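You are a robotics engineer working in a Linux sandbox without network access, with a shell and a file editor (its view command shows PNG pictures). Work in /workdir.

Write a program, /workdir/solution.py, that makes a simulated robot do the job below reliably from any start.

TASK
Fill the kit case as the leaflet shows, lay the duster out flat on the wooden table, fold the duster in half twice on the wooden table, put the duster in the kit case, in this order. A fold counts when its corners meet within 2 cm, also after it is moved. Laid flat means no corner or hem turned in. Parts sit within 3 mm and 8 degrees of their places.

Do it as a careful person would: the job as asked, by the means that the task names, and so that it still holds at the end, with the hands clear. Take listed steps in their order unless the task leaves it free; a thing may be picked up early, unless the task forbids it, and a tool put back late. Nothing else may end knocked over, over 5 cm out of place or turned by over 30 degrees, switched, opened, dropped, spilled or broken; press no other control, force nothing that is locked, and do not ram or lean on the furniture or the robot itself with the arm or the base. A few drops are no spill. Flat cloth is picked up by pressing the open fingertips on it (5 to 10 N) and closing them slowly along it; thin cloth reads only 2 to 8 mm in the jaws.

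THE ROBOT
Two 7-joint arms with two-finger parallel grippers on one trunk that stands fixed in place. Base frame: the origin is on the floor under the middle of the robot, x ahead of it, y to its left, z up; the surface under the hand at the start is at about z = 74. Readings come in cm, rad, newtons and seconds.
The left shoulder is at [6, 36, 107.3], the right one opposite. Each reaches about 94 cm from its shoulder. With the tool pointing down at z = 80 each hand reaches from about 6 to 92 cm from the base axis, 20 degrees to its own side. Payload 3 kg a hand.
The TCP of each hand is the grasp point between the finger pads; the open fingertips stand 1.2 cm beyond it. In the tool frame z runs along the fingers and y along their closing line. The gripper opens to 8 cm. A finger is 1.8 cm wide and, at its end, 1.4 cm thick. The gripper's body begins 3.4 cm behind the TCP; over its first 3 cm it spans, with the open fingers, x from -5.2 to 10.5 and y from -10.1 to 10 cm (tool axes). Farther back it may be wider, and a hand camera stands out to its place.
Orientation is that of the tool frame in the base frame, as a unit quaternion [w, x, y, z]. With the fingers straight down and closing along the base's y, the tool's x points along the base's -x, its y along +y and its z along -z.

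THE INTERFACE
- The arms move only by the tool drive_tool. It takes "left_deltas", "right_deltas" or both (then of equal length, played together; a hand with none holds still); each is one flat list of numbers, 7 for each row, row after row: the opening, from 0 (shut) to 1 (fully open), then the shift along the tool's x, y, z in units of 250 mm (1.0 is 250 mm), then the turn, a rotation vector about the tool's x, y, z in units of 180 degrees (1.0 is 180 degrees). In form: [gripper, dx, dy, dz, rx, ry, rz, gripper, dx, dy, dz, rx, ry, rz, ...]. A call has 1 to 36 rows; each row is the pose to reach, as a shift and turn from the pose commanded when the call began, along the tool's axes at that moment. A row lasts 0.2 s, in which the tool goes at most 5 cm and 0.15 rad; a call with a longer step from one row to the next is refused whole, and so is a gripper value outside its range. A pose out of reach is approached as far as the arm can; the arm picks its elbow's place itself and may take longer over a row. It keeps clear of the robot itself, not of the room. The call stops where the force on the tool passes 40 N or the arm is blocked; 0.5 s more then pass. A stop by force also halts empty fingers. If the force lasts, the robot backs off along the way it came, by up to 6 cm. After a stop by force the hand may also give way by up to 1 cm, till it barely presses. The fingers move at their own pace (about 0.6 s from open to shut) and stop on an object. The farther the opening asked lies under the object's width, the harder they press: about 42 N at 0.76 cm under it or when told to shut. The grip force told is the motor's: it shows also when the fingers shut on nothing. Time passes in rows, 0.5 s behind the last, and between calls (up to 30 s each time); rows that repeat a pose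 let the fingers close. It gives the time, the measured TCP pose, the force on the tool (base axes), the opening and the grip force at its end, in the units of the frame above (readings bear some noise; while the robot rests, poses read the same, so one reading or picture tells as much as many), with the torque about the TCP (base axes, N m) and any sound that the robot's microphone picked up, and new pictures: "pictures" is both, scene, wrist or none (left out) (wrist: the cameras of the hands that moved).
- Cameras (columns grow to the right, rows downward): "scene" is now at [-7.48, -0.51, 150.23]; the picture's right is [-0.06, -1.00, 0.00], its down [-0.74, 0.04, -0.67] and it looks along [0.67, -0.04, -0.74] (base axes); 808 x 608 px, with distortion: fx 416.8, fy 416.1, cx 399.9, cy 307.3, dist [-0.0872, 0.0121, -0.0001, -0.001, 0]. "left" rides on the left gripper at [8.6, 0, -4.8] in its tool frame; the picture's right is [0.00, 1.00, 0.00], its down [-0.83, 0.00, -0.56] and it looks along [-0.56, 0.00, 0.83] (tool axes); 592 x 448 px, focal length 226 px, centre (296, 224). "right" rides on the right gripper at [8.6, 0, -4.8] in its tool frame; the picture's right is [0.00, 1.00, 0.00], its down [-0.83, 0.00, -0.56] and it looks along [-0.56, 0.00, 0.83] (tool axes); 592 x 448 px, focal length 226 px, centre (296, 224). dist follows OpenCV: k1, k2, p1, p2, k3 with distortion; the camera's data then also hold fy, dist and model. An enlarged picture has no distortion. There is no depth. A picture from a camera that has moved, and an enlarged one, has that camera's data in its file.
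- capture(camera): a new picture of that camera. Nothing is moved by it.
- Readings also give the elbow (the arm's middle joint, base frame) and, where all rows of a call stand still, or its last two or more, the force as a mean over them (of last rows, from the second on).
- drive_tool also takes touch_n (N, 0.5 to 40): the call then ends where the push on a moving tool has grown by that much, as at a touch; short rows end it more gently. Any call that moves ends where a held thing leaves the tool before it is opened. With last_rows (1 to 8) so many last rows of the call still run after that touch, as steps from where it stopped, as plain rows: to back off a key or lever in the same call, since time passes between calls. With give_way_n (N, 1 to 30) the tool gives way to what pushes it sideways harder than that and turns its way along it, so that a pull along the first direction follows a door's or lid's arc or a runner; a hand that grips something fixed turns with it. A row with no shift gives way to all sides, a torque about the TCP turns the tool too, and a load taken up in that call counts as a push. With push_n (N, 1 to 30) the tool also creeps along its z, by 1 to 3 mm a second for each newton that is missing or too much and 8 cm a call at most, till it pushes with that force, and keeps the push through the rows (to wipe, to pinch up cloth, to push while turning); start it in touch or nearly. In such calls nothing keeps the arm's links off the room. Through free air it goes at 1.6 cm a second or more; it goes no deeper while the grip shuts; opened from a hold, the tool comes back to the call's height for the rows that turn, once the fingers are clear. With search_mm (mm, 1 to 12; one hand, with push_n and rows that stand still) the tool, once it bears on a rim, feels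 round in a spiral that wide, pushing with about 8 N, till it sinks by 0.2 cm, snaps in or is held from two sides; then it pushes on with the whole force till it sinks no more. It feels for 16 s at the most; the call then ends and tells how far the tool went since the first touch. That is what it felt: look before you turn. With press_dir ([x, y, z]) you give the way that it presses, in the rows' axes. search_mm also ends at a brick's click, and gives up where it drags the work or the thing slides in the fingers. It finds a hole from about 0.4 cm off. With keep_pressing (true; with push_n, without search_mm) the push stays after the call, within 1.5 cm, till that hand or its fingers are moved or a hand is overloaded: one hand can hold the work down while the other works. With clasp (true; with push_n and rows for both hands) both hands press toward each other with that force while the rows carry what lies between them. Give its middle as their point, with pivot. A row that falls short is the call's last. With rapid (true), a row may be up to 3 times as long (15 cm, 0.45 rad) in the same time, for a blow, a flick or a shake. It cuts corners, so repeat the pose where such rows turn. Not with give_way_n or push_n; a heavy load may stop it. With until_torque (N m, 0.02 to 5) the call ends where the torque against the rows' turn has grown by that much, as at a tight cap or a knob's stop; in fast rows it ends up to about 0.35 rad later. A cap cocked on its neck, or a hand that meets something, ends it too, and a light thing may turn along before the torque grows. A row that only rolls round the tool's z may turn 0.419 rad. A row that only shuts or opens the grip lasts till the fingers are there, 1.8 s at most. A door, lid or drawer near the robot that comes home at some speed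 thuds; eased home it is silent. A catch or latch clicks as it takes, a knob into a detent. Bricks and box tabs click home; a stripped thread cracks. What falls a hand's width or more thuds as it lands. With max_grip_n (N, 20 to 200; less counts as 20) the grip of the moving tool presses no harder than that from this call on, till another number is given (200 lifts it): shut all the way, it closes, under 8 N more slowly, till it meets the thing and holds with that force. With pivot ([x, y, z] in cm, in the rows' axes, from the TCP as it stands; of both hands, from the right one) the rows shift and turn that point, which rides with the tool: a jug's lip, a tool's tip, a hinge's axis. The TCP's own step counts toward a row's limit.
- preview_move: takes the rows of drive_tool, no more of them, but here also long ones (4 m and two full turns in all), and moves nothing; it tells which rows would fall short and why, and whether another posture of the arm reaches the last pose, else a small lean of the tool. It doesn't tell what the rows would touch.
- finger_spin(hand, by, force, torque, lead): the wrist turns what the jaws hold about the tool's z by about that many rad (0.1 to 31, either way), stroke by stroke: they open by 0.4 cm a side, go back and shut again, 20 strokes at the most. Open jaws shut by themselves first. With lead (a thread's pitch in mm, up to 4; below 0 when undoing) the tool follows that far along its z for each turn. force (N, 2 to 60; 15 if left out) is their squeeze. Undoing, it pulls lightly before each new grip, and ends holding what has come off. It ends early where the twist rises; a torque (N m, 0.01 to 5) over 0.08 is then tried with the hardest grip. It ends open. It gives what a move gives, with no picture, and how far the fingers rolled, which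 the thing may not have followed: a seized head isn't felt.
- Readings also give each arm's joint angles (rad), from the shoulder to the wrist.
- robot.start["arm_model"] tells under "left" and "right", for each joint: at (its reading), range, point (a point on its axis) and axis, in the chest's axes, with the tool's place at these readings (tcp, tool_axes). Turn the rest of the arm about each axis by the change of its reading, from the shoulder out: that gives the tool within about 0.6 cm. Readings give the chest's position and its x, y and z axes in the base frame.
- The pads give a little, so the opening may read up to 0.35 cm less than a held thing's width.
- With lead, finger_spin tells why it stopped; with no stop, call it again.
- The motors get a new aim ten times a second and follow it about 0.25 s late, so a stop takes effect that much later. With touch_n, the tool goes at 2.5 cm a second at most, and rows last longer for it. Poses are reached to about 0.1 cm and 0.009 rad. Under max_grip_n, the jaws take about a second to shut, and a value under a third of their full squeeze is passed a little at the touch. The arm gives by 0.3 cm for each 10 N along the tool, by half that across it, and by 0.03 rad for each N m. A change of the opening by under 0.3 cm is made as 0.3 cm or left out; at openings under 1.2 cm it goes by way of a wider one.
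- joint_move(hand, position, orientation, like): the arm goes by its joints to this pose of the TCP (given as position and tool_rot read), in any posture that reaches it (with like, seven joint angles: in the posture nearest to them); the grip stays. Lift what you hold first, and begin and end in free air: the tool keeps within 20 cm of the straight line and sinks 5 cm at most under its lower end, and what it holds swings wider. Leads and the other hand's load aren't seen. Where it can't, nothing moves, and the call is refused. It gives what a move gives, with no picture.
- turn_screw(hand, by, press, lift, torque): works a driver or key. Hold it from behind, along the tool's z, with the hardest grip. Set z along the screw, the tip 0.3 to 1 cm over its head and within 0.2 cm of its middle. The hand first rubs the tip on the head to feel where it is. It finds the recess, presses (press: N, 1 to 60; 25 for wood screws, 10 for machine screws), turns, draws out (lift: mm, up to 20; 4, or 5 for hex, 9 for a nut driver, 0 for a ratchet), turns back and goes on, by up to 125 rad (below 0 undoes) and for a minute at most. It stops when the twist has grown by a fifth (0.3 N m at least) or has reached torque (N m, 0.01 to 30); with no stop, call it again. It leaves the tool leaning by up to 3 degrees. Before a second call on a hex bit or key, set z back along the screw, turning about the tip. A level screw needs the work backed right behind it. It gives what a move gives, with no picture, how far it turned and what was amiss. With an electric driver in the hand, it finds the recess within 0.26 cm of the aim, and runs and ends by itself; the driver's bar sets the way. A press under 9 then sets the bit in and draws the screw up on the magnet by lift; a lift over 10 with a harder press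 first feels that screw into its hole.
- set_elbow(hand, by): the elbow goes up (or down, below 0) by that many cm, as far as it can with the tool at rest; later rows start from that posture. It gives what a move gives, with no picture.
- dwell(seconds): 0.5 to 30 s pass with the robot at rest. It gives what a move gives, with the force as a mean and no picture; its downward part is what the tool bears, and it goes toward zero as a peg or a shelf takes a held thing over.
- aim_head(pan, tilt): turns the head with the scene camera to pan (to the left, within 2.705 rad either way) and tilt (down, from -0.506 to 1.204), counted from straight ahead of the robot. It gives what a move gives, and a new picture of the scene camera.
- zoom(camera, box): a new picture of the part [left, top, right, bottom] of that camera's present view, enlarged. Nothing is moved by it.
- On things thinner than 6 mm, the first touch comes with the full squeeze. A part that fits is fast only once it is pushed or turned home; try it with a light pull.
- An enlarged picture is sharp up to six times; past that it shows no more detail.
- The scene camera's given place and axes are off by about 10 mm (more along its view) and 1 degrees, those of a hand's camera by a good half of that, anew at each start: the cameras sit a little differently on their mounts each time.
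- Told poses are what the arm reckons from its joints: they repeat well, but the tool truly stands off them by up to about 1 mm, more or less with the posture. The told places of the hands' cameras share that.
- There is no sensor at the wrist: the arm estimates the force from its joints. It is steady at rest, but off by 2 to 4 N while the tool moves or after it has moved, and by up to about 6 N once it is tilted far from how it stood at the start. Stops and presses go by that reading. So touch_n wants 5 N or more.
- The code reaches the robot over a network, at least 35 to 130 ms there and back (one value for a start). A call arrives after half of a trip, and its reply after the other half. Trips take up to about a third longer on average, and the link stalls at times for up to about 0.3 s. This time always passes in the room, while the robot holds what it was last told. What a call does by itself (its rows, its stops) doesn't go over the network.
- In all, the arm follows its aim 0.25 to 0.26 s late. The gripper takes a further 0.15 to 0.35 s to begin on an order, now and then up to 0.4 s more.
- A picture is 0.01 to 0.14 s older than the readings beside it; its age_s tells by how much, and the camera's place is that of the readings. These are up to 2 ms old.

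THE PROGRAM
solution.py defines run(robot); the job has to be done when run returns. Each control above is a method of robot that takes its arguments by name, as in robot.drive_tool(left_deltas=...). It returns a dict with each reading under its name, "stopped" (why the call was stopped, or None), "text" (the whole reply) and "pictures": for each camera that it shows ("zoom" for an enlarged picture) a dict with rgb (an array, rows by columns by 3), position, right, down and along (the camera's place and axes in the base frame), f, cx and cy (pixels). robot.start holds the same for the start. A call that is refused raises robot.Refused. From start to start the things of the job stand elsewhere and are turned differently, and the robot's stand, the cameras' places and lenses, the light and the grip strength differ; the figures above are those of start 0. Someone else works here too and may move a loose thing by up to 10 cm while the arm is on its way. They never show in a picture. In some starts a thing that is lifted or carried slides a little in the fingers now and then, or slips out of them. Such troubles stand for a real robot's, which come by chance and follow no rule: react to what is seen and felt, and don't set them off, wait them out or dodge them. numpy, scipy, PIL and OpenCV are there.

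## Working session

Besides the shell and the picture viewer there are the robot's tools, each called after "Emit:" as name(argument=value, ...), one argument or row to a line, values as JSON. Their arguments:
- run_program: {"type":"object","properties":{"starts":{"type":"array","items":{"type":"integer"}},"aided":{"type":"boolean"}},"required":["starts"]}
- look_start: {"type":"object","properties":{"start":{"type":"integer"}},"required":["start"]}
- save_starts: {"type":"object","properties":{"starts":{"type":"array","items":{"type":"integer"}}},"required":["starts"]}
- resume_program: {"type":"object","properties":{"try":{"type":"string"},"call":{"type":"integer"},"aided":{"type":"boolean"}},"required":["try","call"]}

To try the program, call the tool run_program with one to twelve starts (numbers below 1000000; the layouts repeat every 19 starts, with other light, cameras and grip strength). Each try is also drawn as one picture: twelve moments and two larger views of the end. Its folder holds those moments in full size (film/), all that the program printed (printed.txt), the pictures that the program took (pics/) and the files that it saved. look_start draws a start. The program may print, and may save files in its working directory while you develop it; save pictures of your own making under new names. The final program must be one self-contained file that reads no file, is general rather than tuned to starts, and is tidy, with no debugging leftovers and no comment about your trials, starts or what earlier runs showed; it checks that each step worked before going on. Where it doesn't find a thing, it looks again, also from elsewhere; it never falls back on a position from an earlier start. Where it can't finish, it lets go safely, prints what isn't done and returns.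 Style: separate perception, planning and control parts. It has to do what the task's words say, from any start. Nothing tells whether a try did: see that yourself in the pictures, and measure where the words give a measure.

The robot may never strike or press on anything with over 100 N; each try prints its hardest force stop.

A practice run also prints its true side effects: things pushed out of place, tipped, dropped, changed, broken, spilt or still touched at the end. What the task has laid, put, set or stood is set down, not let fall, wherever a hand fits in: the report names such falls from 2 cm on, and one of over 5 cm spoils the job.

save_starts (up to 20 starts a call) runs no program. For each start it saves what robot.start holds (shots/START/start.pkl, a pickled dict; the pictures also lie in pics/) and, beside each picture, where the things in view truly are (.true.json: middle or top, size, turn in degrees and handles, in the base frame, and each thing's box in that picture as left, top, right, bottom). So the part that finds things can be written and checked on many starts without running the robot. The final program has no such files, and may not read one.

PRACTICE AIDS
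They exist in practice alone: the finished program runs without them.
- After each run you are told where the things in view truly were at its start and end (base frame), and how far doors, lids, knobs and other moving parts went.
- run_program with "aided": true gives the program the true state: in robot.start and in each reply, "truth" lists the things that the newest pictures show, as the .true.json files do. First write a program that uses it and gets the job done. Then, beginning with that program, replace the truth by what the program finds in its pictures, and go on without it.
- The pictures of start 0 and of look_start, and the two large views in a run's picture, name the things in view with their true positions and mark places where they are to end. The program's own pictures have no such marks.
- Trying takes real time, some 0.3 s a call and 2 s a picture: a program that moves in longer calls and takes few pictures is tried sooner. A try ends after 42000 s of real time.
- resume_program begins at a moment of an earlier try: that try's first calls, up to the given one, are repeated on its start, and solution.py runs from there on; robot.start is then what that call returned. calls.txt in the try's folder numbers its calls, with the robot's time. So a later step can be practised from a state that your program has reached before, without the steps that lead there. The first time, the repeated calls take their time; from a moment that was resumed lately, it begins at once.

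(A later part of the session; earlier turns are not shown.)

```bash
cd /workdir && cat src/e_sheet.py src/g_room.py src/k_arms.py
```

```text
DUSTER_SIDE = 33.3
OUTLINE_STEP = 0.25


class Tip:
    """A convex corner of the duster's outline; `crisp` if two hems lie flat and meet in it."""

    def __init__(self, index, place, angle, inward, runs=(0.0, 0.0), crisp=False):
        self.index, self.place, self.angle, self.inward = index, place, angle, inward
        self.runs, self.crisp = runs, crisp


class Sheet:
    """The duster's outline as it is seen from above."""

    def __init__(self, plan, threshold=0.2):
        self.low, self.cell = plan.low, plan.cell
        blue = cv2.GaussianBlur(blueness(plan.rgb), (0, 0), 1) * plan.seen
        mask = ndimage.binary_opening(blue > threshold, iterations=2)
        mask = ndimage.binary_fill_holes(largest_patch(mask, blue > 0.33))
        self.area = mask.sum() * self.cell ** 2
        self.found = self.area > 60
        if not self.found:
            return
        self.cut = not ndimage.binary_erosion(plan.seen, iterations=3)[mask].all()
        self.middle = plan.places[mask].mean(0)
        self.inside = self.cell * np.where(mask, ndimage.distance_transform_edt(mask) - 0.5,
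                                           0.5 - ndimage.distance_transform_edt(~mask))
        self.outline = self.trace(mask)
        self.tips = self.find_tips()

    def trace(self, mask):
        """Evenly spaced points round the mask, counter-clockwise."""
        contours = cv2.findContours(np.uint8(mask), cv2.RETR_EXTERNAL, cv2.CHAIN_APPROX_NONE)[0]
        ring = self.low + self.cell * max(contours, key=len)[:, 0, ::-1]
        if cv2.contourArea(np.float32(ring), True) < 0:
            ring = ring[::-1]
        ring = ndimage.uniform_filter1d(ring, 3, axis=0, mode="wrap")
        way = np.r_[0, np.cumsum(np.linalg.norm(np.diff(ring, axis=0), axis=1))]
        steps = np.arange(0, way[-1], OUTLINE_STEP)
        return np.stack([np.interp(steps, way, ring[:, k]) for k in (0, 1)], 1)

    def depth(self, points):
        """How far points lie inside the outline."""
        cells = (np.asarray(points, float)[..., :2] - self.low) / self.cell
        return ndimage.map_coordinates(self.inside, np.moveaxis(np.atleast_2d(cells), -1, 0),
                                       order=1, cval=-9.0)

    def stretch(self, first, count):
        return self.outline[(first + np.sign(count) * np.arange(abs(count) + 1)) % len(self.outline)]

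    @staticmethod
    def bulge(line):
        """How far a stretch of the outline strays from its chord."""
        return float(np.abs((line - line[0]) @ perp(unit(line[-1] - line[0]))).max())

    def straight_run(self, index, way):
        count = 8
        while count < 150 and self.bulge(self.stretch(index, way * (count + 4))) < 0.8:
            count += 4
        return count * OUTLINE_STEP

    def find_tips(self, span=12):
        ahead, behind = (np.roll(self.outline, k, 0) - self.outline for k in (-span, span))
        angles = np.degrees(np.arctan2(behind[:, 1], behind[:, 0])
                            - np.arctan2(ahead[:, 1], ahead[:, 0])) % 360
        sharpest = ndimage.minimum_filter1d(angles, 2 * span + 1, mode="wrap")
        return [Tip(i, self.outline[i], angles[i], heading(bearing(ahead[i]) + angles[i] / 2),
                    (self.straight_run(i, -1), self.straight_run(i, 1)), self.is_crisp(i))
                for i in np.flatnonzero((angles == sharpest) & (angles < 140))]

    def is_crisp(self, index):
        sides = [self.stretch(index + 4 * way, 28 * way) for way in (-1, 1)]
        ways = [unit(side[-6:].mean(0) - side[:6].mean(0)) for side in sides]
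        across = [side @ perp(way) for side, way in zip(sides, ways)]
        if max(np.abs(values - values.mean()).max() for values in across) > 0.19 or abs(
                ways[0] @ ways[1]) > 0.3:
            return False
        apex = np.linalg.solve([perp(way) for way in ways], [values.mean() for values in across])
        return dist(apex, self.outline[index]) < 0.55

    def tip_near(self, point):
        return min(self.tips, key=lambda tip: dist(tip.place, point[:2]))

    def tip_at(self, index):
        """Any point of the outline, treated as a tip."""
        index %= len(self.outline)
        along = unit(self.stretch(index, 8)[-1] - self.stretch(index, -8)[-1])
        return Tip(index, self.outline[index], 180.0, perp(along))

    def quadrilateral(self):
        """The corners of the four straight lines that most of the outline follows.

        They run counter-clockwise from the far right one.
        """
        box = cv2.boxPoints(cv2.minAreaRect(np.float32(self.outline)))
        angles = wrap(bearing(box[1] - box[0]), 90) + np.array([0.0, 90, 180, 270])
        offsets = (self.outline @ heading(angles)).max(0)
        for _ in range(3):
            side = (self.outline @ heading(angles) - offsets).argmax(1)
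            fit = optimize.least_squares(
                lambda q: np.r_[(self.outline * heading(q[4:][side]).T).sum(1) - q[side],
                                (q[4:] - angles) / 20],
                [*offsets, *angles], loss="soft_l1", f_scale=0.2).x
            offsets, angles = fit[:4], fit[4:]
        return np.array([np.linalg.solve(heading(angles[[k - 1, k]]).T, offsets[[k - 1, k]])
                         for k in range(4)])

    def sides(self):
        corners = self.quadrilateral()
        return np.linalg.norm(corners - np.roll(corners, 1, 0), axis=1)

    def shortfall(self):
        """How far the outline falls short of the duster's full spread, at its worst."""
        corners = self.quadrilateral()
        rim = np.linspace(corners, np.roll(corners, 1, 0), 20).reshape(-1, 2)
        return float(max(-self.depth(rim).min(), (DUSTER_SIDE - self.sides().min()) * 0.6))

    def reach(self, start, way):
        """How far the outline lies from a point inside it, in the direction `way`."""
        lengths = np.arange(0, 50, 0.05)
        return float(lengths[np.argmax(self.depth(start + np.outer(lengths, way)) < 0)])

    def is_folded(self):
        """Whether the duster lies in even layers: its outline is square-cut, but far too small."""
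        return self.area < 750 and self.area > 0.9 * np.prod(cv2.minAreaRect(np.float32(self.outline))[1])

    def middle_line(self, way):
        """For the duster folded once, with its crease toward `way`: the middles of its crease and hem.

        Also gives the bearing between them; None if the outline isn't that of a half.
        """
        corners = self.quadrilateral()
        middles = (corners + np.roll(corners, 1, 0)) / 2
        first = int(np.argmax(middles @ way))
        crease, hem, sides = middles[first], middles[first - 2], np.roll(self.sides(), -first)
        if sides[::2].min() < DUSTER_SIDE - 3 or np.abs(sides[1::2] - DUSTER_SIDE / 2).max() > 2.5:
            return None
        out = unit(hem - crease)
        beyond = min(self.reach(hem - out * 4 + perp(out) * aside, out) for aside in (-4.2, 4.2)) - 4
        return crease, hem + out * beyond, bearing(out)


# =====================================================================================
# Planning
# =====================================================================================
# A step is a dict that gives a pose for one hand or for both.

SHOULDER = {hand: np.array([6.0, 36.0 * SIDE[hand], 107.3]) for hand in HANDS}
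WRIST_MIDDLE = {"left": -50.0, "right": 45.0}    # the middle of each wrist's range of yaw
FULL_OPENING = 8.0


def box_points(low, high, spacing=1.2):
    """Points all over the faces of a box."""
    ticks = [np.linspace(a, b, int(np.ceil((b - a) / spacing)) + 1) for a, b in zip(low, high)]
    points = np.stack(np.meshgrid(*ticks), -1).reshape(-1, 3)
    return points[np.any((points == low) | (points == high), axis=1)]


HAND_BODY = np.vstack([
    box_points((-2.3, -10.2, -5.0), (2.3, 10.2, -3.4)),
    box_points((-3.2, -10.2, -10.2), (3.2, 10.2, -5.0)),
    box_points((-5.2, -2.0, -8.6), (-2.0, 2.0, -4.4)),
    box_points((3.0, -1.7, -7.6), (11.0, 1.7, -3.4)),
    [[5 * np.cos(a), 5 * np.sin(a), z] for a in np.arange(0, 6.2, 0.4) for z in range(-26, -10, 3)]])
FINGER = np.vstack([box_points((-0.9, 0.0, -1.0), (0.9, 1.4, FINGERTIP), 0.5),
                    box_points((-1.05, 0.6, -3.4), (1.05, 2.5, -1.0), 0.6)])


def finger_points(opening):
    finger = FINGER + [0, opening / 2, 0]
    return np.vstack([finger, finger * [1, -1, 1]])


def resting(pose, opening, z):
    """The pose, raised or lowered so that the fingers reach down to z."""
    return pose.shifted(UP * (z - pose.place(finger_points(opening))[:, 2].min()))


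def wrist_turn(hand, pose):
    """The pose's yaw, counted from the middle of the wrist's range."""
    return wrap(pose.yaw - bearing(pose.position - SHOULDER[hand]) - WRIST_MIDDLE[hand])


def unwound(hand, pose):
    """The same pose, its yaw told as the wrist reaches it."""
    middle = bearing(pose.position - SHOULDER[hand]) + WRIST_MIDDLE[hand]
    return Pose(pose.position, middle + wrist_turn(hand, pose), *pose.angles[1:])


def arm_stretch(hand, pose):
    """The distance from the shoulder to the wrist: 20 with the arm folded, 72 with it straight."""
    x, y, z = (pose.place([0, 0, -20.7]) - SHOULDER[hand]) @ pose.axes
    return float(np.hypot(np.hypot(x, y) - 8.8, z))


def reaches(hand, pose):
    return 23 < arm_stretch(hand, pose) < 70.5 and abs(wrist_turn(hand, pose)) < 152


def pulled_into_reach(hand, pose):
    """The pose, shifted toward the shoulder as far as the arm needs."""
    back = at(unit((SHOULDER[hand] - pose.position)[:2]), 0)
    while arm_stretch(hand, pose) > 69 and dist(pose.position[:2], SHOULDER[hand][:2]) > 40:
        pose = pose.shifted(back)
    return pose


def leaned_into_reach(hand, pose):
    """The pose, leaning toward the shoulder or away from it as far as the arm needs."""
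    axis = np.cross(UP, SHOULDER[hand] - pose.position) * np.sign(arm_stretch(hand, pose) - 45)
    for lean in range(0, 37, 2):
        leaned = pose.turned(axis, lean)
        if 24.5 < arm_stretch(hand, leaned) < 69:
            break
    return leaned


def interpolated(start, steps, length, turn):
    """Steps from `start` on that are at most `length` cm and `turn` degrees apart."""
    fine = []
    for step in steps:
        legs = {hand: (unwound(hand, start[hand]), unwound(hand, step.get(hand, start[hand])))
                for hand in start}
        count = 1 + int(max(max(dist(a.position, b.position) / length,
                                (0.3 * np.abs(a.angles - b.angles).sum()
                                 + 0.7 * dist(a.angles, b.angles)) / turn) for a, b in legs.values()))
        fine += [{hand: a.toward(b, (k + 1) / count) for hand, (a, b) in legs.items()}
                 for k in range(count)]
        start = fine[-1]
    return fine


class Solid:
    """A convex obstacle, given by points on its faces and their outward normals."""

    def __init__(self, faces):
        self.normals = np.array([unit(normal) for _, normal in faces])
        self.offsets = np.array([point @ unit(normal) for point, normal in faces])

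    @staticmethod
    def box(middle, half, yaw=0.0):
        axes = about(UP, yaw).T
        return Solid([(middle + sign * axes[k] * half[k], sign * axes[k])
                      for k in range(3) for sign in (-1, 1)])

    def distance(self, points):
        return float((points @ self.normals.T - self.offsets).max(1).min())


class Post:
    """An upright cylinder as an obstacle."""

    def __init__(self, place, radius, top):
        self.place, self.radius, self.top = np.array(place[:2], float), radius, top

    def distance(self, points):
        out = np.linalg.norm(points[:, :2] - self.place, axis=1) - self.radius
        return float(np.maximum(out, points[:, 2] - self.top).min())


def fixtures(table):
    """The leaflet, and the wall that runs along the table's right edge."""
    right, left = (at(end, TABLE_Z) for end in table.leaflet)
    along = unit(left - right)
    back = np.cross(along, UP)
    face = -back * np.cos(np.radians(LEAFLET_LEAN)) + UP * np.sin(np.radians(LEAFLET_LEAN))
    leaflet = Solid([(right, face), (right, -along), (left, along),
                     (right + back * LEAFLET_DEPTH, back), (right + UP * LEAFLET_HEIGHT, UP)])
    return [leaflet, Solid([(np.array([0, table.right, 0]), [0, 1, 0])])]


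def case_solids(case):
    """The case's three free walls and its rack."""
    (x, y), rim = CASE_HALF - 0.2, RIM_Z - TABLE_Z
    boxes = [((-x, 0), (0.3, y, rim)), ((0, y), (x, 0.3, rim)), ((0, -y), (x, 0.3, rim)),
             ((RACK_LOW + RACK_HIGH) / 2, (*(RACK_HIGH - RACK_LOW) / 2 + 0.4, RACK_Z - TABLE_Z))]
    return [Solid.box(case.place(middle, TABLE_Z), half, case.yaw) for middle, half in boxes]


def clearance(obstacles, pose, opening):
    """How near a hand comes to the obstacles, or its body to the table."""
    body = pose.place(HAND_BODY)
    points = np.vstack([body, pose.place(finger_points(opening))])
    return min([body[:, 2].min() - TABLE_Z] + [obstacle.distance(points) for obstacle in obstacles])


def arm_line(hand, pose):
    """Points along the forearm and the wrist, with the elbow up."""
    shoulder, top = SHOULDER[hand], pose.place([0, 0, -20.7])
    inward = (shoulder - top) @ pose.axes
    wrist = top + pose.axes[:, :2] @ unit(inward[:2]) * 8.8
    way, length = unit(wrist - shoulder), min(dist(wrist, shoulder), 71.9)
    along = (32.7 ** 2 - 39.3 ** 2 + length ** 2) / (2 * length)
    elbow = shoulder + way * along + unit(UP - way * way[2]) * np.sqrt(max(32.7 ** 2 - along ** 2, 0))
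    return np.vstack([np.linspace(elbow, wrist, 12), np.linspace(wrist, top, 3),
                      pose.place([[0, 0, z] for z in (-25, -15)])])


def arms_gap(step):
    """The room left between the two arms."""
    lines = [arm_line(hand, step[hand]) for hand in HANDS]
    left, right = (step[hand].place(HAND_BODY[::3]) for hand in HANDS)
    return float(min(spatial.distance.cdist(*lines).min() - 14,
                     spatial.distance.cdist(left, right).min() - 0.5,
                     spatial.distance.cdist(left, lines[1]).min() - 7,
                     spatial.distance.cdist(right, lines[0]).min() - 7))


def is_free(obstacles, step, opening=0.0):
    """Whether the hands reach a step, clear of the room and of each other."""
    return (all(reaches(hand, pose) and clearance(obstacles, pose, opening) > 0.5
                for hand, pose in step.items()) and (len(step) < 2 or arms_gap(step) > 1.0))


# =====================================================================================
# Control
# =====================================================================================

class Unfinished(Exception):
    """A part of the job can't be done."""


class Arms:
    """Moves the hands through steps in the base frame and keeps the latest readings."""
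    ROWS, ROW_TURN = 36, 7.2

    def __init__(self, robot):
        self.robot = robot
        self.readings = dict(robot.start)
        self.opening = {hand: self.width(hand) for hand in HANDS}
        self.obstacles = []
        self.stopped = None

    def pose(self, hand):
        return unwound(hand, Pose.read(self.readings, hand))

    def poses(self, hands=HANDS):
        return {hand: self.pose(hand) for hand in hands}

    def width(self, hand):
        return self.readings[hand + "_gripper_width"]

    def force(self, hand):
        return np.array(self.readings[hand + "_ft_force"])

    def is_at(self, step):
        return all(dist(self.pose(hand).position, pose.position) < 1.2
                   and np.linalg.norm(turn_between(self.pose(hand).axes, pose.axes)) < 0.06
                   for hand, pose in step.items())

    def deltas(self, rows, openings):
        """The robot's form of steps, each with an opening for every hand."""
        deltas = {}
        for hand, now in self.poses(rows[0]).items():
            turn, deltas[hand + "_deltas"] = np.zeros(3), []
            for row, opening in zip(rows, openings):
                turn = continued(turn, turn_between(now.axes, row[hand].axes))
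                deltas[hand + "_deltas"] += map(float, (
                    np.clip(opening[hand] / FULL_OPENING, 0, 1),
                    *(row[hand].position - now.position) @ now.axes / 25, *turn / np.pi))
        return deltas

    def send(self, rows, openings, **options):
        """Drives through short steps in one call; True unless it is stopped."""
        self.readings.update(self.robot.drive_tool(pictures="none", **self.deltas(rows, openings), **options))
        self.opening.update(openings[-1])
        self.stopped = self.readings["stopped"]
        return not self.stopped

    def move(self, *steps, pace=4.5, opening=None, **options):
        """Takes the hands through steps, `pace` cm a row; True if they arrive.

        The jaws go to `opening`, which may be a dict with a value for each hand.
        """
        hands = [hand for hand in HANDS if any(hand in step for step in steps)]
        for hand in hands:
            self.lift_elbow(hand)
        grip = {hand: self.opening[hand] if opening is None else opening for hand in hands}
        if isinstance(opening, dict):
            grip = {hand: opening[hand] for hand in hands}
        rows = interpolated(self.poses(hands), steps, pace, self.ROW_TURN)
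        batches = (rows[first:first + self.ROWS] for first in range(0, len(rows), self.ROWS))
        return all(self.send(batch, [grip] * len(batch), **options) and self.is_at(batch[-1])
                   for batch in batches)

    def can_follow(self, steps):
        """Whether the way through these steps is clear of the room, and the robot can take it."""
        samples = interpolated(self.poses(), steps, 6.0, 20.0)[1:]
        moving = {hand for step in steps for hand in step}
        if any(arms_gap(step) < 0.5 or min(clearance(self.obstacles, step[hand], 0.0) for hand in moving) < 0.3
               for step in samples):
            return False
        rows = interpolated(self.poses(), steps, 40.0, 70.0)[:self.ROWS]
        try:
            reply = self.robot.preview_move(**self.deltas(rows, [self.opening] * len(rows)))
        except self.robot.Refused:
            return False
        return "fall short" not in reply["text"]

    def travel(self, goal, onward=(), opening=None):
        """Takes hands through free air to a step, one first if need be, provided they can go onward."""
        routes = [[goal]] + [[{hand: goal[hand]}, goal] for hand in goal if len(goal) > 1]
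        route = next((route for route in routes if self.can_follow([*route, *onward])), None)
        return route is not None and self.move(*route, opening=opening)

    def lift_elbow(self, hand):
        """Brings an elbow back up that has wandered aside, so that it stays clear of the room."""
        pose = self.pose(hand)
        aside = perp(unit((pose.place([0, 0, -20.7]) - SHOULDER[hand])[:2]))
        if pose.position[2] > 81 and abs((self.readings[hand + "_elbow"] - SHOULDER[hand])[:2] @ aside) > 9:
            with contextlib.suppress(self.robot.Refused):
                self.readings.update(self.robot.set_elbow(hand=hand, by=20))

    def untangle(self, hand, pose):
        """Takes an arm by its joints to a pose, with the elbow up and the wrist unwound."""
        azimuth = np.radians(bearing(pose.position - SHOULDER[hand])) * -SIDE[hand]
        roll = azimuth + np.radians(unwound(hand, pose).yaw) * SIDE[hand]
        x, y, z, w = Rotation.from_matrix(pose.axes).as_quat()
        with contextlib.suppress(self.robot.Refused):
            self.readings.update(self.robot.joint_move(
                hand=hand, position=pose.position.tolist(), orientation=[w, x, y, z],
                like=[azimuth, -0.5, 0.0, 2.5, 0.0, 1.1, roll]))

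    def jaws(self, hands, opening, rows=1, **options):
        """Opens or shuts the fingers, evenly over so many rows."""
        return self.send([self.poses(hands)] * rows,
                         [{hand: self.opening[hand] + (opening - self.opening[hand]) * (k + 1) / rows
                           for hand in hands} for k in range(rows)], **options)

    def shift(self, hands, shift, **options):
        return self.move({hand: self.pose(hand).shifted(shift) for hand in hands}, **options)

    def rise(self, hands, z, **options):
        """Lifts those hands straight up that are lower than z."""
        low = {hand: leaned_into_reach(hand, pose.raised_to(z)) for hand, pose in self.poses(hands).items()
               if pose.position[2] < z - 0.5}
        return not low or self.move(low, **options)


class Eyes:
    """Takes pictures with the hands' cameras, corrected for their mounts and colour casts."""

    def __init__(self, robot):
        self.robot = robot
        self.mount = {hand: np.zeros(6) for hand in HANDS}
        self.gains = {}

    def corrected(self, hand, data):
        picture = Picture.read(data).remounted(self.mount[hand])
        return picture.tinted(self.gains.setdefault(hand, wood_gains(picture)))

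    def look(self, hand):
        return self.corrected(hand, self.robot.capture(camera=hand)["pictures"][hand])

    def enlarge(self, hand, picture, points, margin):
        """An enlarged picture of the points and their surroundings, which the present `picture` shows."""
        around = np.vstack([points + at(heading(angle) * margin * 1.4, 0) for angle in range(45, 360, 90)])
        return self.corrected(hand, self.robot.zoom(camera=hand, box=picture.box_round(around))["pictures"]["zoom"])
```

```bash
cd /workdir && cat src/h_plan_duster.py src/m_place.py
```

```text
PINCH_Z = TABLE_Z + FINGERTIP + 0.2
HALF_FOLD = DUSTER_SIDE / 2


def cheapest(choices):
    """The things of (cost, thing) pairs, the cheapest first."""
    return [thing for _, thing in sorted(choices, key=lambda choice: choice[0])]


class Pinch:
    """Where open fingertips press on the cloth before they close."""

    def __init__(self, site, yaw, pitch, opening):
        self.pose = resting(Pose(at(site, 0), yaw, pitch), opening, TABLE_Z + 0.15)
        self.opening = opening


def poses_of(pinches):
    return {hand: pinch.pose for hand, pinch in pinches.items()}


class Pair:
    """Two hands that hold the duster between them, and move as one."""

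    def __init__(self, step):
        across = (step["left"].position - step["right"].position)[:2]
        self.middle = (step["left"].position + step["right"].position)[:2] / 2
        self.span = float(np.linalg.norm(across))
        self.turn = wrap(bearing(across) - 90)
        self.angles = {hand: unwound(hand, step[hand]).angles - [self.turn, 0, 0] for hand in HANDS}

    def eased(self, share, lean):
        """The pair with its hands turned along the held edge by a share, and leaning toward the robot."""
        pair = copy.copy(self)
        pair.angles = {hand: np.array([yaw - share * wrap(yaw, 180), -lean * np.sign(heading(yaw)[0]), 0])
                       for hand, (yaw, _, _) in self.angles.items()}
        return pair

    def step(self, middle, z, span=None, turn=0.0):
        half = heading(90 + turn) * (self.span if span is None else span) / 2
        return {hand: leaned_into_reach(hand, Pose(at(middle + SIDE[hand] * half, z),
                                                   *self.angles[hand] + [turn, 0, 0]))
                for hand in HANDS}

    def can_turn(self, middle, turn=0.0):
        """Whether both wrists get to this turn without unwinding."""
        return all(abs(self.angles[hand][0] + turn - WRIST_MIDDLE[hand]
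                       - bearing(pose.position - SHOULDER[hand])) < 150
                   for hand, pose in self.step(middle, 100, None, turn).items())

    def swing(self, middle, low, high, turn=0.0):
        """Steps that lift the duster straight up to `low`, then carry and turn it on the way up."""
        return [self.step(self.middle + (middle - self.middle) * share, low + (high - low) * share ** 0.7,
                          None, self.turn + (turn - self.turn) * share) for share in np.linspace(0, 1, 6)]


def landed(step):
    """The step with the hands so low that their fingers can just open."""
    return {hand: resting(pose, 7.0, TABLE_Z + 0.45) for hand, pose in step.items()}


class Spread:
    """A plan to hold the duster up taut by two tips, and to draw it down on the table.

    Its lower edge lands at x = `first`, and the hands end at x = `last`.
    """

    def __init__(self, pinches, pair, lane, first, last, drop):
        self.pinches, self.pair, self.lane, self.first, self.last = pinches, pair, lane, first, last
        self.way = np.sign(last - first)
        self.touch_z = PINCH_Z + drop
        self.hang = np.array([min(first, last) + (12 if self.way > 0 else 20), lane])

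    def lift(self):
        return Pair(poses_of(self.pinches)).swing(self.hang, 90, self.touch_z + 2.5)

    def stretched(self):
        pair = Pair(poses_of(self.pinches))
        return pair.step(self.hang, self.touch_z + 2.5, min(pair.span + 14, 44))

    def lay(self, span):
        first, last, way, z = self.first, self.last, self.way, self.touch_z
        slope = np.linspace((first + way * 3.5, z - 2), (last - way * 1.5, PINCH_Z + 1.5), 4)
        steps = [self.pair.step((x, self.lane + max(span - 31, 0) / 2), height, span)
                 for x, height in ((first, z + 2.5), (first + way * 0.5, z), *slope, (last, PINCH_Z))]
        return steps[:-1] + [landed(steps[-1])]


class Fold:
    """A plan to lift the duster by its middle line, and to lay it down doubled round `centre`.

    The crease ends on the side of the centre that has the bearing `way`.
    """

    def __init__(self, pinches, centre, way):
        self.pinches, self.centre, self.way = pinches, centre, heading(way)
        self.pair, self.turn = Pair(poses_of(pinches)), wrap(way, 180)

    def steps(self):
        z = PINCH_Z + HALF_FOLD - 2.3
        steps = self.pair.swing(self.centre - self.way * 11.5, z + 4, z + 4, self.turn)
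        steps += [self.pair.step(self.centre + self.way * along, height, None, self.turn)
                  for along, height in ((-11.2, z + 1.5), (-10.4, z), (-8.2, z - 2))]
        return steps + [landed(self.pair.step(self.centre + self.way * 6.3, PINCH_Z, None, self.turn))]


def hems(sheet):
    """(cost, tip, tip) of the stretches of the outline that may be hems, counter-clockwise."""
    ends = [sheet.tip_at(tip.index + way * int(run / OUTLINE_STEP - 3))
            for tip in sheet.tips if tip.crisp for way, run in zip((-1, 1), tip.runs)]
    ends = [end for end in ends if dist(end.place, sheet.tip_near(end.place).place) > 4]
    found = []
    for a, b in itertools.permutations(sheet.tips + ends, 2):
        length, count = dist(a.place, b.place), (b.index - a.index) % len(sheet.outline)
        crisp = a.crisp + b.crisp
        if (DUSTER_SIDE - (14 if crisp else 7) < length < DUSTER_SIDE + 2.5
                and count * OUTLINE_STEP < 1.4 * length):
            blunt = sum(np.clip(tip.angle - 95, 0, 45) + max(75 - tip.angle, 0) / 2 for tip in (a, b))
            found.append((abs(length - DUSTER_SIDE) * (0.5 if crisp else 1) + blunt / 12 - 6 * crisp
                          + sheet.bulge(sheet.stretch(a.index, count)), a, b))
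    return found


def likely_corners(sheet):
    """The tips: first those that stand out like the duster's own corners and lie near the robot."""
    return cheapest((max(tip.angle, 90) - 40 * tip.crisp - 4 * np.clip(min(tip.runs), 10, 20)
                     - 2 * dist(tip.place, sheet.middle) + tip.place[0], tip) for tip in sheet.tips)


def kite_flank(sheet, head):
    """The point on the side of the trailing end, after the duster was dragged by `head`."""
    spokes = sheet.outline - head.place
    reach = np.linalg.norm(spokes, axis=1)
    aside = np.abs(spokes @ perp(unit(spokes[reach.argmax()])))
    return sheet.tip_at(int(np.where(reach > min(DUSTER_SIDE, reach.max() - 3), aside, -1).argmax()))


class DusterPlanner:
    """Works out where the hands take the duster, and where they lay it down."""
    BOTTOM_LEAD = 0.65               # moves the first crease, so that the lower hem stands out

    def __init__(self, table, case):
        self.table, self.case = table, case
        self.obstacles = fixtures(table) + case_solids(case) + [
            Solid.box(case.place([ROW_X, 0], TABLE_Z), [3.0, 10.0, 9.3], case.yaw)]
        self.case_side = case.place([CASE_HALF, CASE_HALF * [-1, 1]])[:, 1].max()
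        self.lane = max(self.case_side + 20, 0.0)

    def allows(self, pinches):
        """Whether the hands fit at these pinches, with their fingertips on the table."""
        step = poses_of(pinches)
        return (all(self.table.holds(pinch.pose.place(np.outer([-0.5, 0.5], [0, pinch.opening, 0])), 0.5).all()
                    and is_free(self.obstacles, {hand: pinch.pose}, pinch.opening)
                    for hand, pinch in pinches.items())
                and (len(step) < 2 or min(arms_gap({hand: pose.raised_to(z) for hand, pose in step.items()})
                                          for z in (PINCH_Z, 92)) > 1.2))

    def pinches(self, hand, tip, deeper=0.0):
        """(cost, pinch) of the ways to take a tip.

        Best the fingers stand on the table on either side of it, and so gather all its layers.
        Else they close along one of its edges, or farther inside.
        """
        half = np.radians(tip.angle / 2)
        depth = np.clip(2.1 / np.tan(half), 1.3, 3.5)
        ways = [(abs(skew) / 12, skew, depth, 0.55 * np.sign(skew) * np.sin(2 * half), 7.5 - deeper / 2)
                for skew in (0, -15, 15)]
        if tip.angle < 125:
            along = 2.0 + 1.4 / np.tan(2 * half)
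            ways += [(4.0, side * (90 - tip.angle / 2), along * np.cos(half) + 1.4 * np.sin(half),
                      side * (along * np.sin(half) - 1.4 * np.cos(half)), 5.0) for side in (-1, 1)]
        choices = []
        for (cost, skew, inside, aside, opening), flip in itertools.product(ways, (0, 180)):
            site = tip.place + tip.inward * (inside + deeper) - perp(tip.inward) * aside
            tries = ((more + abs(pitch) / 12, Pinch(site + tip.inward * more, bearing(tip.inward) + skew + flip,
                                                    pitch, opening))
                     for more in (0, 1, 2, 3.5, 5) for pitch in (0, -12, 12, -24, 24))
            choices += itertools.islice(((cost + more + (wrist_turn(hand, pinch.pose) / 120) ** 2, pinch)
                                         for more, pinch in tries if self.allows({hand: pinch})), 1)
        return choices

    def drag(self, hand):
        """Steps that hang the duster from one hand and draw it out along the table, to the left."""
        x, y = self.table.front + 16, np.clip(self.case_side + 10, -16, self.table.left - 52)
        places = ((x, y, 123), (x, y + 3, 118), (x, y + 24, 94), (x, y + 45, PINCH_Z + 1))
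        if hand == "right":
            places = ((x, self.lane - 5, 100), (x, self.lane + 10, PINCH_Z + 2))
        return [{hand: leaned_into_reach(hand, Pose(place, WRIST_MIDDLE[hand]))} for place in places]

    def spread(self, a, b, is_hem):
        """The best plan to spread the duster from two tips, or None.

        A hem is laid with the same face up if that can be done, since turning it over twists its corners.
        """
        rated = []
        for behind, tips in ((False, (a, b)), (True, (b, a))):
            turn = wrap(bearing(tips[0].place - tips[1].place) - 90)
            choices = (self.pinches(hand, tip) if abs(turn) < 115 else [] for hand, tip in zip(HANDS, tips))
            for (first, left), (second, right) in itertools.product(*choices):
                askew = sum(abs(wrap(pinch.pose.yaw - turn)) for pinch in (left, right))
                rated.append((first + second + (turn / 70) ** 2 + askew / 120 + 3 * (behind and is_hem),
                              ({"left": left, "right": right}, behind and is_hem)))
        middle, across = (self.table.front + 14, self.lane + 4), perp(unit(b.place - a.place))
        options = list(itertools.islice(
            ((pinches, away) for pinches, away in cheapest(rated)
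             if Pair(poses_of(pinches)).can_turn(middle) and self.allows(pinches)), 10))
        plans = (self.fit_spread(pinches, away, abs((Pair(poses_of(pinches)).middle - a.place) @ across))
                 for pinches, away in options + [(pinches, False) for pinches, away in options[:3] if away])
        return next(filter(None, plans), None)

    def fit_spread(self, pinches, away, inset):
        """The plan that lays the duster between the table's edge and the leaflet, or None."""
        pair, front, inset = Pair(poses_of(pinches)), self.table.front, np.clip(inset, 1.2, 3.0)
        for ease, lane in itertools.product(((0, 0), (0.5, 0), (1, 0), (1, 12), (1, 22)),
                                            self.lane + np.array([0, 4, 8])):
            back = self.table.clear_to(lane - 19, lane + 19) - 0.7
            margin = np.clip(back - front - DUSTER_SIDE - 0.5, 1.7, 3.5)
            first, last = min(back, front + 42), front + margin + inset
            if away:
                first, last = front - 4, front + margin + DUSTER_SIDE - inset
            plan = Spread(pinches, pair.eased(*ease), lane, first, last, DUSTER_SIDE - inset)
            steps = plan.lay(DUSTER_SIDE - 2.5)
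            if all(is_free(self.obstacles, steps[k], 7.0) for k in (-1, 0)):
                return plan
        return None

    def has_room_for(self, centre, way, half):
        """Whether a folded duster, with these half sizes along and across `way`, can lie here."""
        rim = np.array([[-1, -1], [1, -1], [1, 1], [-1, 1]]) * half @ [heading(way), heading(way + 90)]
        rim = centre + np.linspace(rim, np.roll(rim, 1, 0), 12).reshape(-1, 2)
        points = np.c_[rim, np.full(len(rim), TABLE_Z + 0.5)]
        return self.table.holds(rim, 0.6).all() and all(o.distance(points) > 0.6 for o in self.obstacles)

    def fit_fold(self, pinches, centre, way):
        plan = Fold(pinches, centre, way)
        if plan.pair.can_turn(centre, plan.turn) and all(
                is_free(self.obstacles, step, 3.0) for step in plan.steps()[-5:]):
            return plan
        return None

    def first_fold(self, corners):
        """The plan for the flat duster. It leaves the strip aslant, so that both hands get at it."""
        right, left = (corners[0] + corners[3]) / 2, (corners[1] + corners[2]) / 2
        back = -perp(unit(left - right))
        pinches = {hand: Pinch(end + back * self.BOTTOM_LEAD - SIDE[hand] * perp(back) * 1.3,
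                               bearing(back) - SIDE[hand] * 90, 0, 5.5)
                   for hand, end in (("left", left), ("right", right))}
        if not self.allows(pinches):
            return None
        for way, x, y in itertools.product((140, 145, 150, 135), (19.5, 18.5, 17.5, 16.5), (6, 9, 3, 12, 0)):
            centre, half = np.array([self.table.front + x, self.lane + y]), heading(way) * HALF_FOLD / 2
            if (self.has_room_for(centre, way, [HALF_FOLD / 2 + 0.7, HALF_FOLD])
                    and self.second_fold(centre + half, centre - half, way + 180, spare=2.0)):
                plan = self.fit_fold(pinches, centre, way)
                if plan:
                    return plan
        return None

    def second_fold(self, crease, hem, way, spare=0.0):
        """The plan for the strip, from the middles of its crease and of its lower hem.

        The right fingertips lean outward and press on the lower layer where it stands out, so
        that they take both layers. `way` is the bearing from the crease to the hem.
        """
        out = heading(way)
        for lean in (0, 6, 12):
            pinches = {"left": Pinch(crease + out * (0.8 + spare / 2), way, -10 - lean, 7.0),
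                       "right": Pinch(hem - out * 1.0, way + 180, -15 - lean / 2, 7.0)}
            for x, y in itertools.product((17, 19, 15), (5, 8, 2, -2)) if self.allows(pinches) else ():
                centre = np.array([self.table.front + x, self.lane + y])
                plan = self.has_room_for(centre, 0, [HALF_FOLD / 2 + 2] * 2) and self.fit_fold(pinches, centre, 0)
                if plan:
                    return plan
        return None

    def stack_pinch(self, corner, inward):
        """The right hand's pinch across the folded duster's four corners, or None."""
        pinches = (Pinch(corner + inward * 3.0, bearing(inward), pitch, FULL_OPENING) for pitch in (0, -10, 10, 20))
        return next((pinch for pinch in pinches if self.allows({"right": pinch})), None)

    @staticmethod
    def carry(pinch, centre, way, floor):
        """Steps that hang the folded duster from its corners, and lay it round `centre`.

        The corners end on the side of the centre that has the bearing `way`.
        """
        inward = at(heading(pinch.pose.yaw), 0)
        lift = [pinch.pose.shifted(inward * along + UP * up) for along, up in ((3, 10), (13, 24))]
        lay = [Pose(at(centre + heading(way) * along, floor + up), way + 180)
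               for along, up in ((-3, 26), (-3, 21), (0, 15.5), (4, 8.5), (9.2, 1.9))]
        return [[{"right": leaned_into_reach("right", pose)} for pose in poses] for poses in (lift + lay[:1], lay[1:])]


class Workplace:
    """The robot at its table: surveys it, and takes the hands about it."""
    LOOKOUTS = ((40, -34), (52, -18), (50, -48))
    RACK_VIEWS = {"right": ((-4, 2, 94, 0, 10), (-6, -2, 100, 70, 10), (-6, 3, 100, -80, 10)),
                  "left": ((-12, 20, 104, -30, 0), (-8, 24, 108, -90, 0), (-6, 24, 104, -140, 0))}

    def __init__(self, robot):
        self.arms, self.eyes = Arms(robot), Eyes(robot)
        self.case = self.table = None

    # ---- getting about

    def park(self, hand):
        """A pose in which a hand is out of the other's way and view."""
        if hand == "left":
            return Pose((34, 42, 112))
        return Pose((28, -42 if self.case is None else self.case.middle[1] - 13, 114))

    def make_room_for(self, hand):
        other = HANDS[1 - HANDS.index(hand)]
        if not self.arms.is_at({other: self.park(other)}):
            self.go({other: self.park(other)})

    def go(self, goal, onward=(), opening=None):
        """Takes hands to a step by a free way: directly, from above, or from their parking places."""
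        arms = self.arms
        over = {hand: leaned_into_reach(hand, pose.raised_to(max(pose.position[2], 104)))
                for hand, pose in goal.items()}
        arms.rise(goal, min(88, *(pose.position[2] for pose in goal.values())))
        if arms.travel(goal, onward, opening):
            return True
        for retreat in (False, True):
            arms.rise(goal, 104)
            for hand in goal if retreat else ():
                arms.travel({hand: self.park(hand)})
                arms.untangle(hand, self.park(hand))
            if arms.travel(over, [goal, *onward], opening) and arms.move(goal):
                return True
        return False

    def approach(self, step, opening, height=84):
        """Takes open hands down on a step from above."""
        above, near = ({hand: pose.raised_to(z(pose)) for hand, pose in step.items()}
                       for z in (lambda pose: height, lambda pose: pose.position[2] + 2.5))
        return (self.go(above, [step], opening) and self.arms.move(near, pace=3.0)
                and self.arms.move(step, pace=1.3))

    # ---- surveying

    def find_case(self):
        for x, y in self.LOOKOUTS:
            self.go({"left": self.park("left"), "right": Pose((x, y, 114))})
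            case, match = match_rack(self.eyes.look("right"), (x - 5, y - 41), (x + 60, y + 34),
                                     0.25, range(-30, 31, 5))
            if match > 0.7:
                return case
        raise Unfinished("the kit case can't be found")

    def overview(self):
        """Pictures of the whole table from both hands."""
        x, y = self.case.middle
        self.go({"left": Pose((x - 3, y + 45, 116), 0, 5),
                 "right": pulled_into_reach("right", Pose((x, y + 3, 112), 0, 10))})
        return {hand: self.eyes.look(hand) for hand in HANDS}

    def rack_views(self, hand):
        """Traced pictures of the empty rack from several sides."""
        views = []
        self.make_room_for(hand)
        for x, y, z, yaw, pitch in self.RACK_VIEWS[hand]:
            pose = Pose(self.case.place([ROW_X + x, y], z), yaw, pitch)
            self.arms.move({hand: pulled_into_reach(hand, pose)})
            views.append(self.rack_view(hand, self.eyes.look(hand)))
        return views

    def rack_view(self, hand, picture):
        picture = self.eyes.enlarge(hand, picture, self.case.rack_corners(), 2.0)
        return picture, trace_rack(picture, self.case)

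    def survey(self):
        """Finds the case and the table, and how the cameras sit on the hands."""
        for _ in range(3):
            self.eyes.mount = {hand: np.zeros(6) for hand in HANDS}
            self.case = self.find_case()
            overview = self.overview()
            views = {"right": [self.rack_view("right", overview["right"])] + self.rack_views("right"),
                     "left": self.rack_views("left")}
            views = {hand: [view for view in views[hand] if view[1]] for hand in HANDS}
            if len(views["right"]) < 3 or len(views["left"]) < 2:
                continue
            right, self.case, misfit = calibrate(views["right"], self.case)
            left, _, other_misfit = calibrate(views["left"], self.case, fixed=True)
            self.eyes.mount = {"left": left, "right": right}
            self.table = Table([overview[hand].remounted(self.eyes.mount[hand]) for hand in HANDS])
            if self.table.found and max(misfit, other_misfit) < 0.04:
                self.arms.obstacles = fixtures(self.table) + case_solids(self.case)
                return
        raise Unfinished("the table and the case can't be measured")
```

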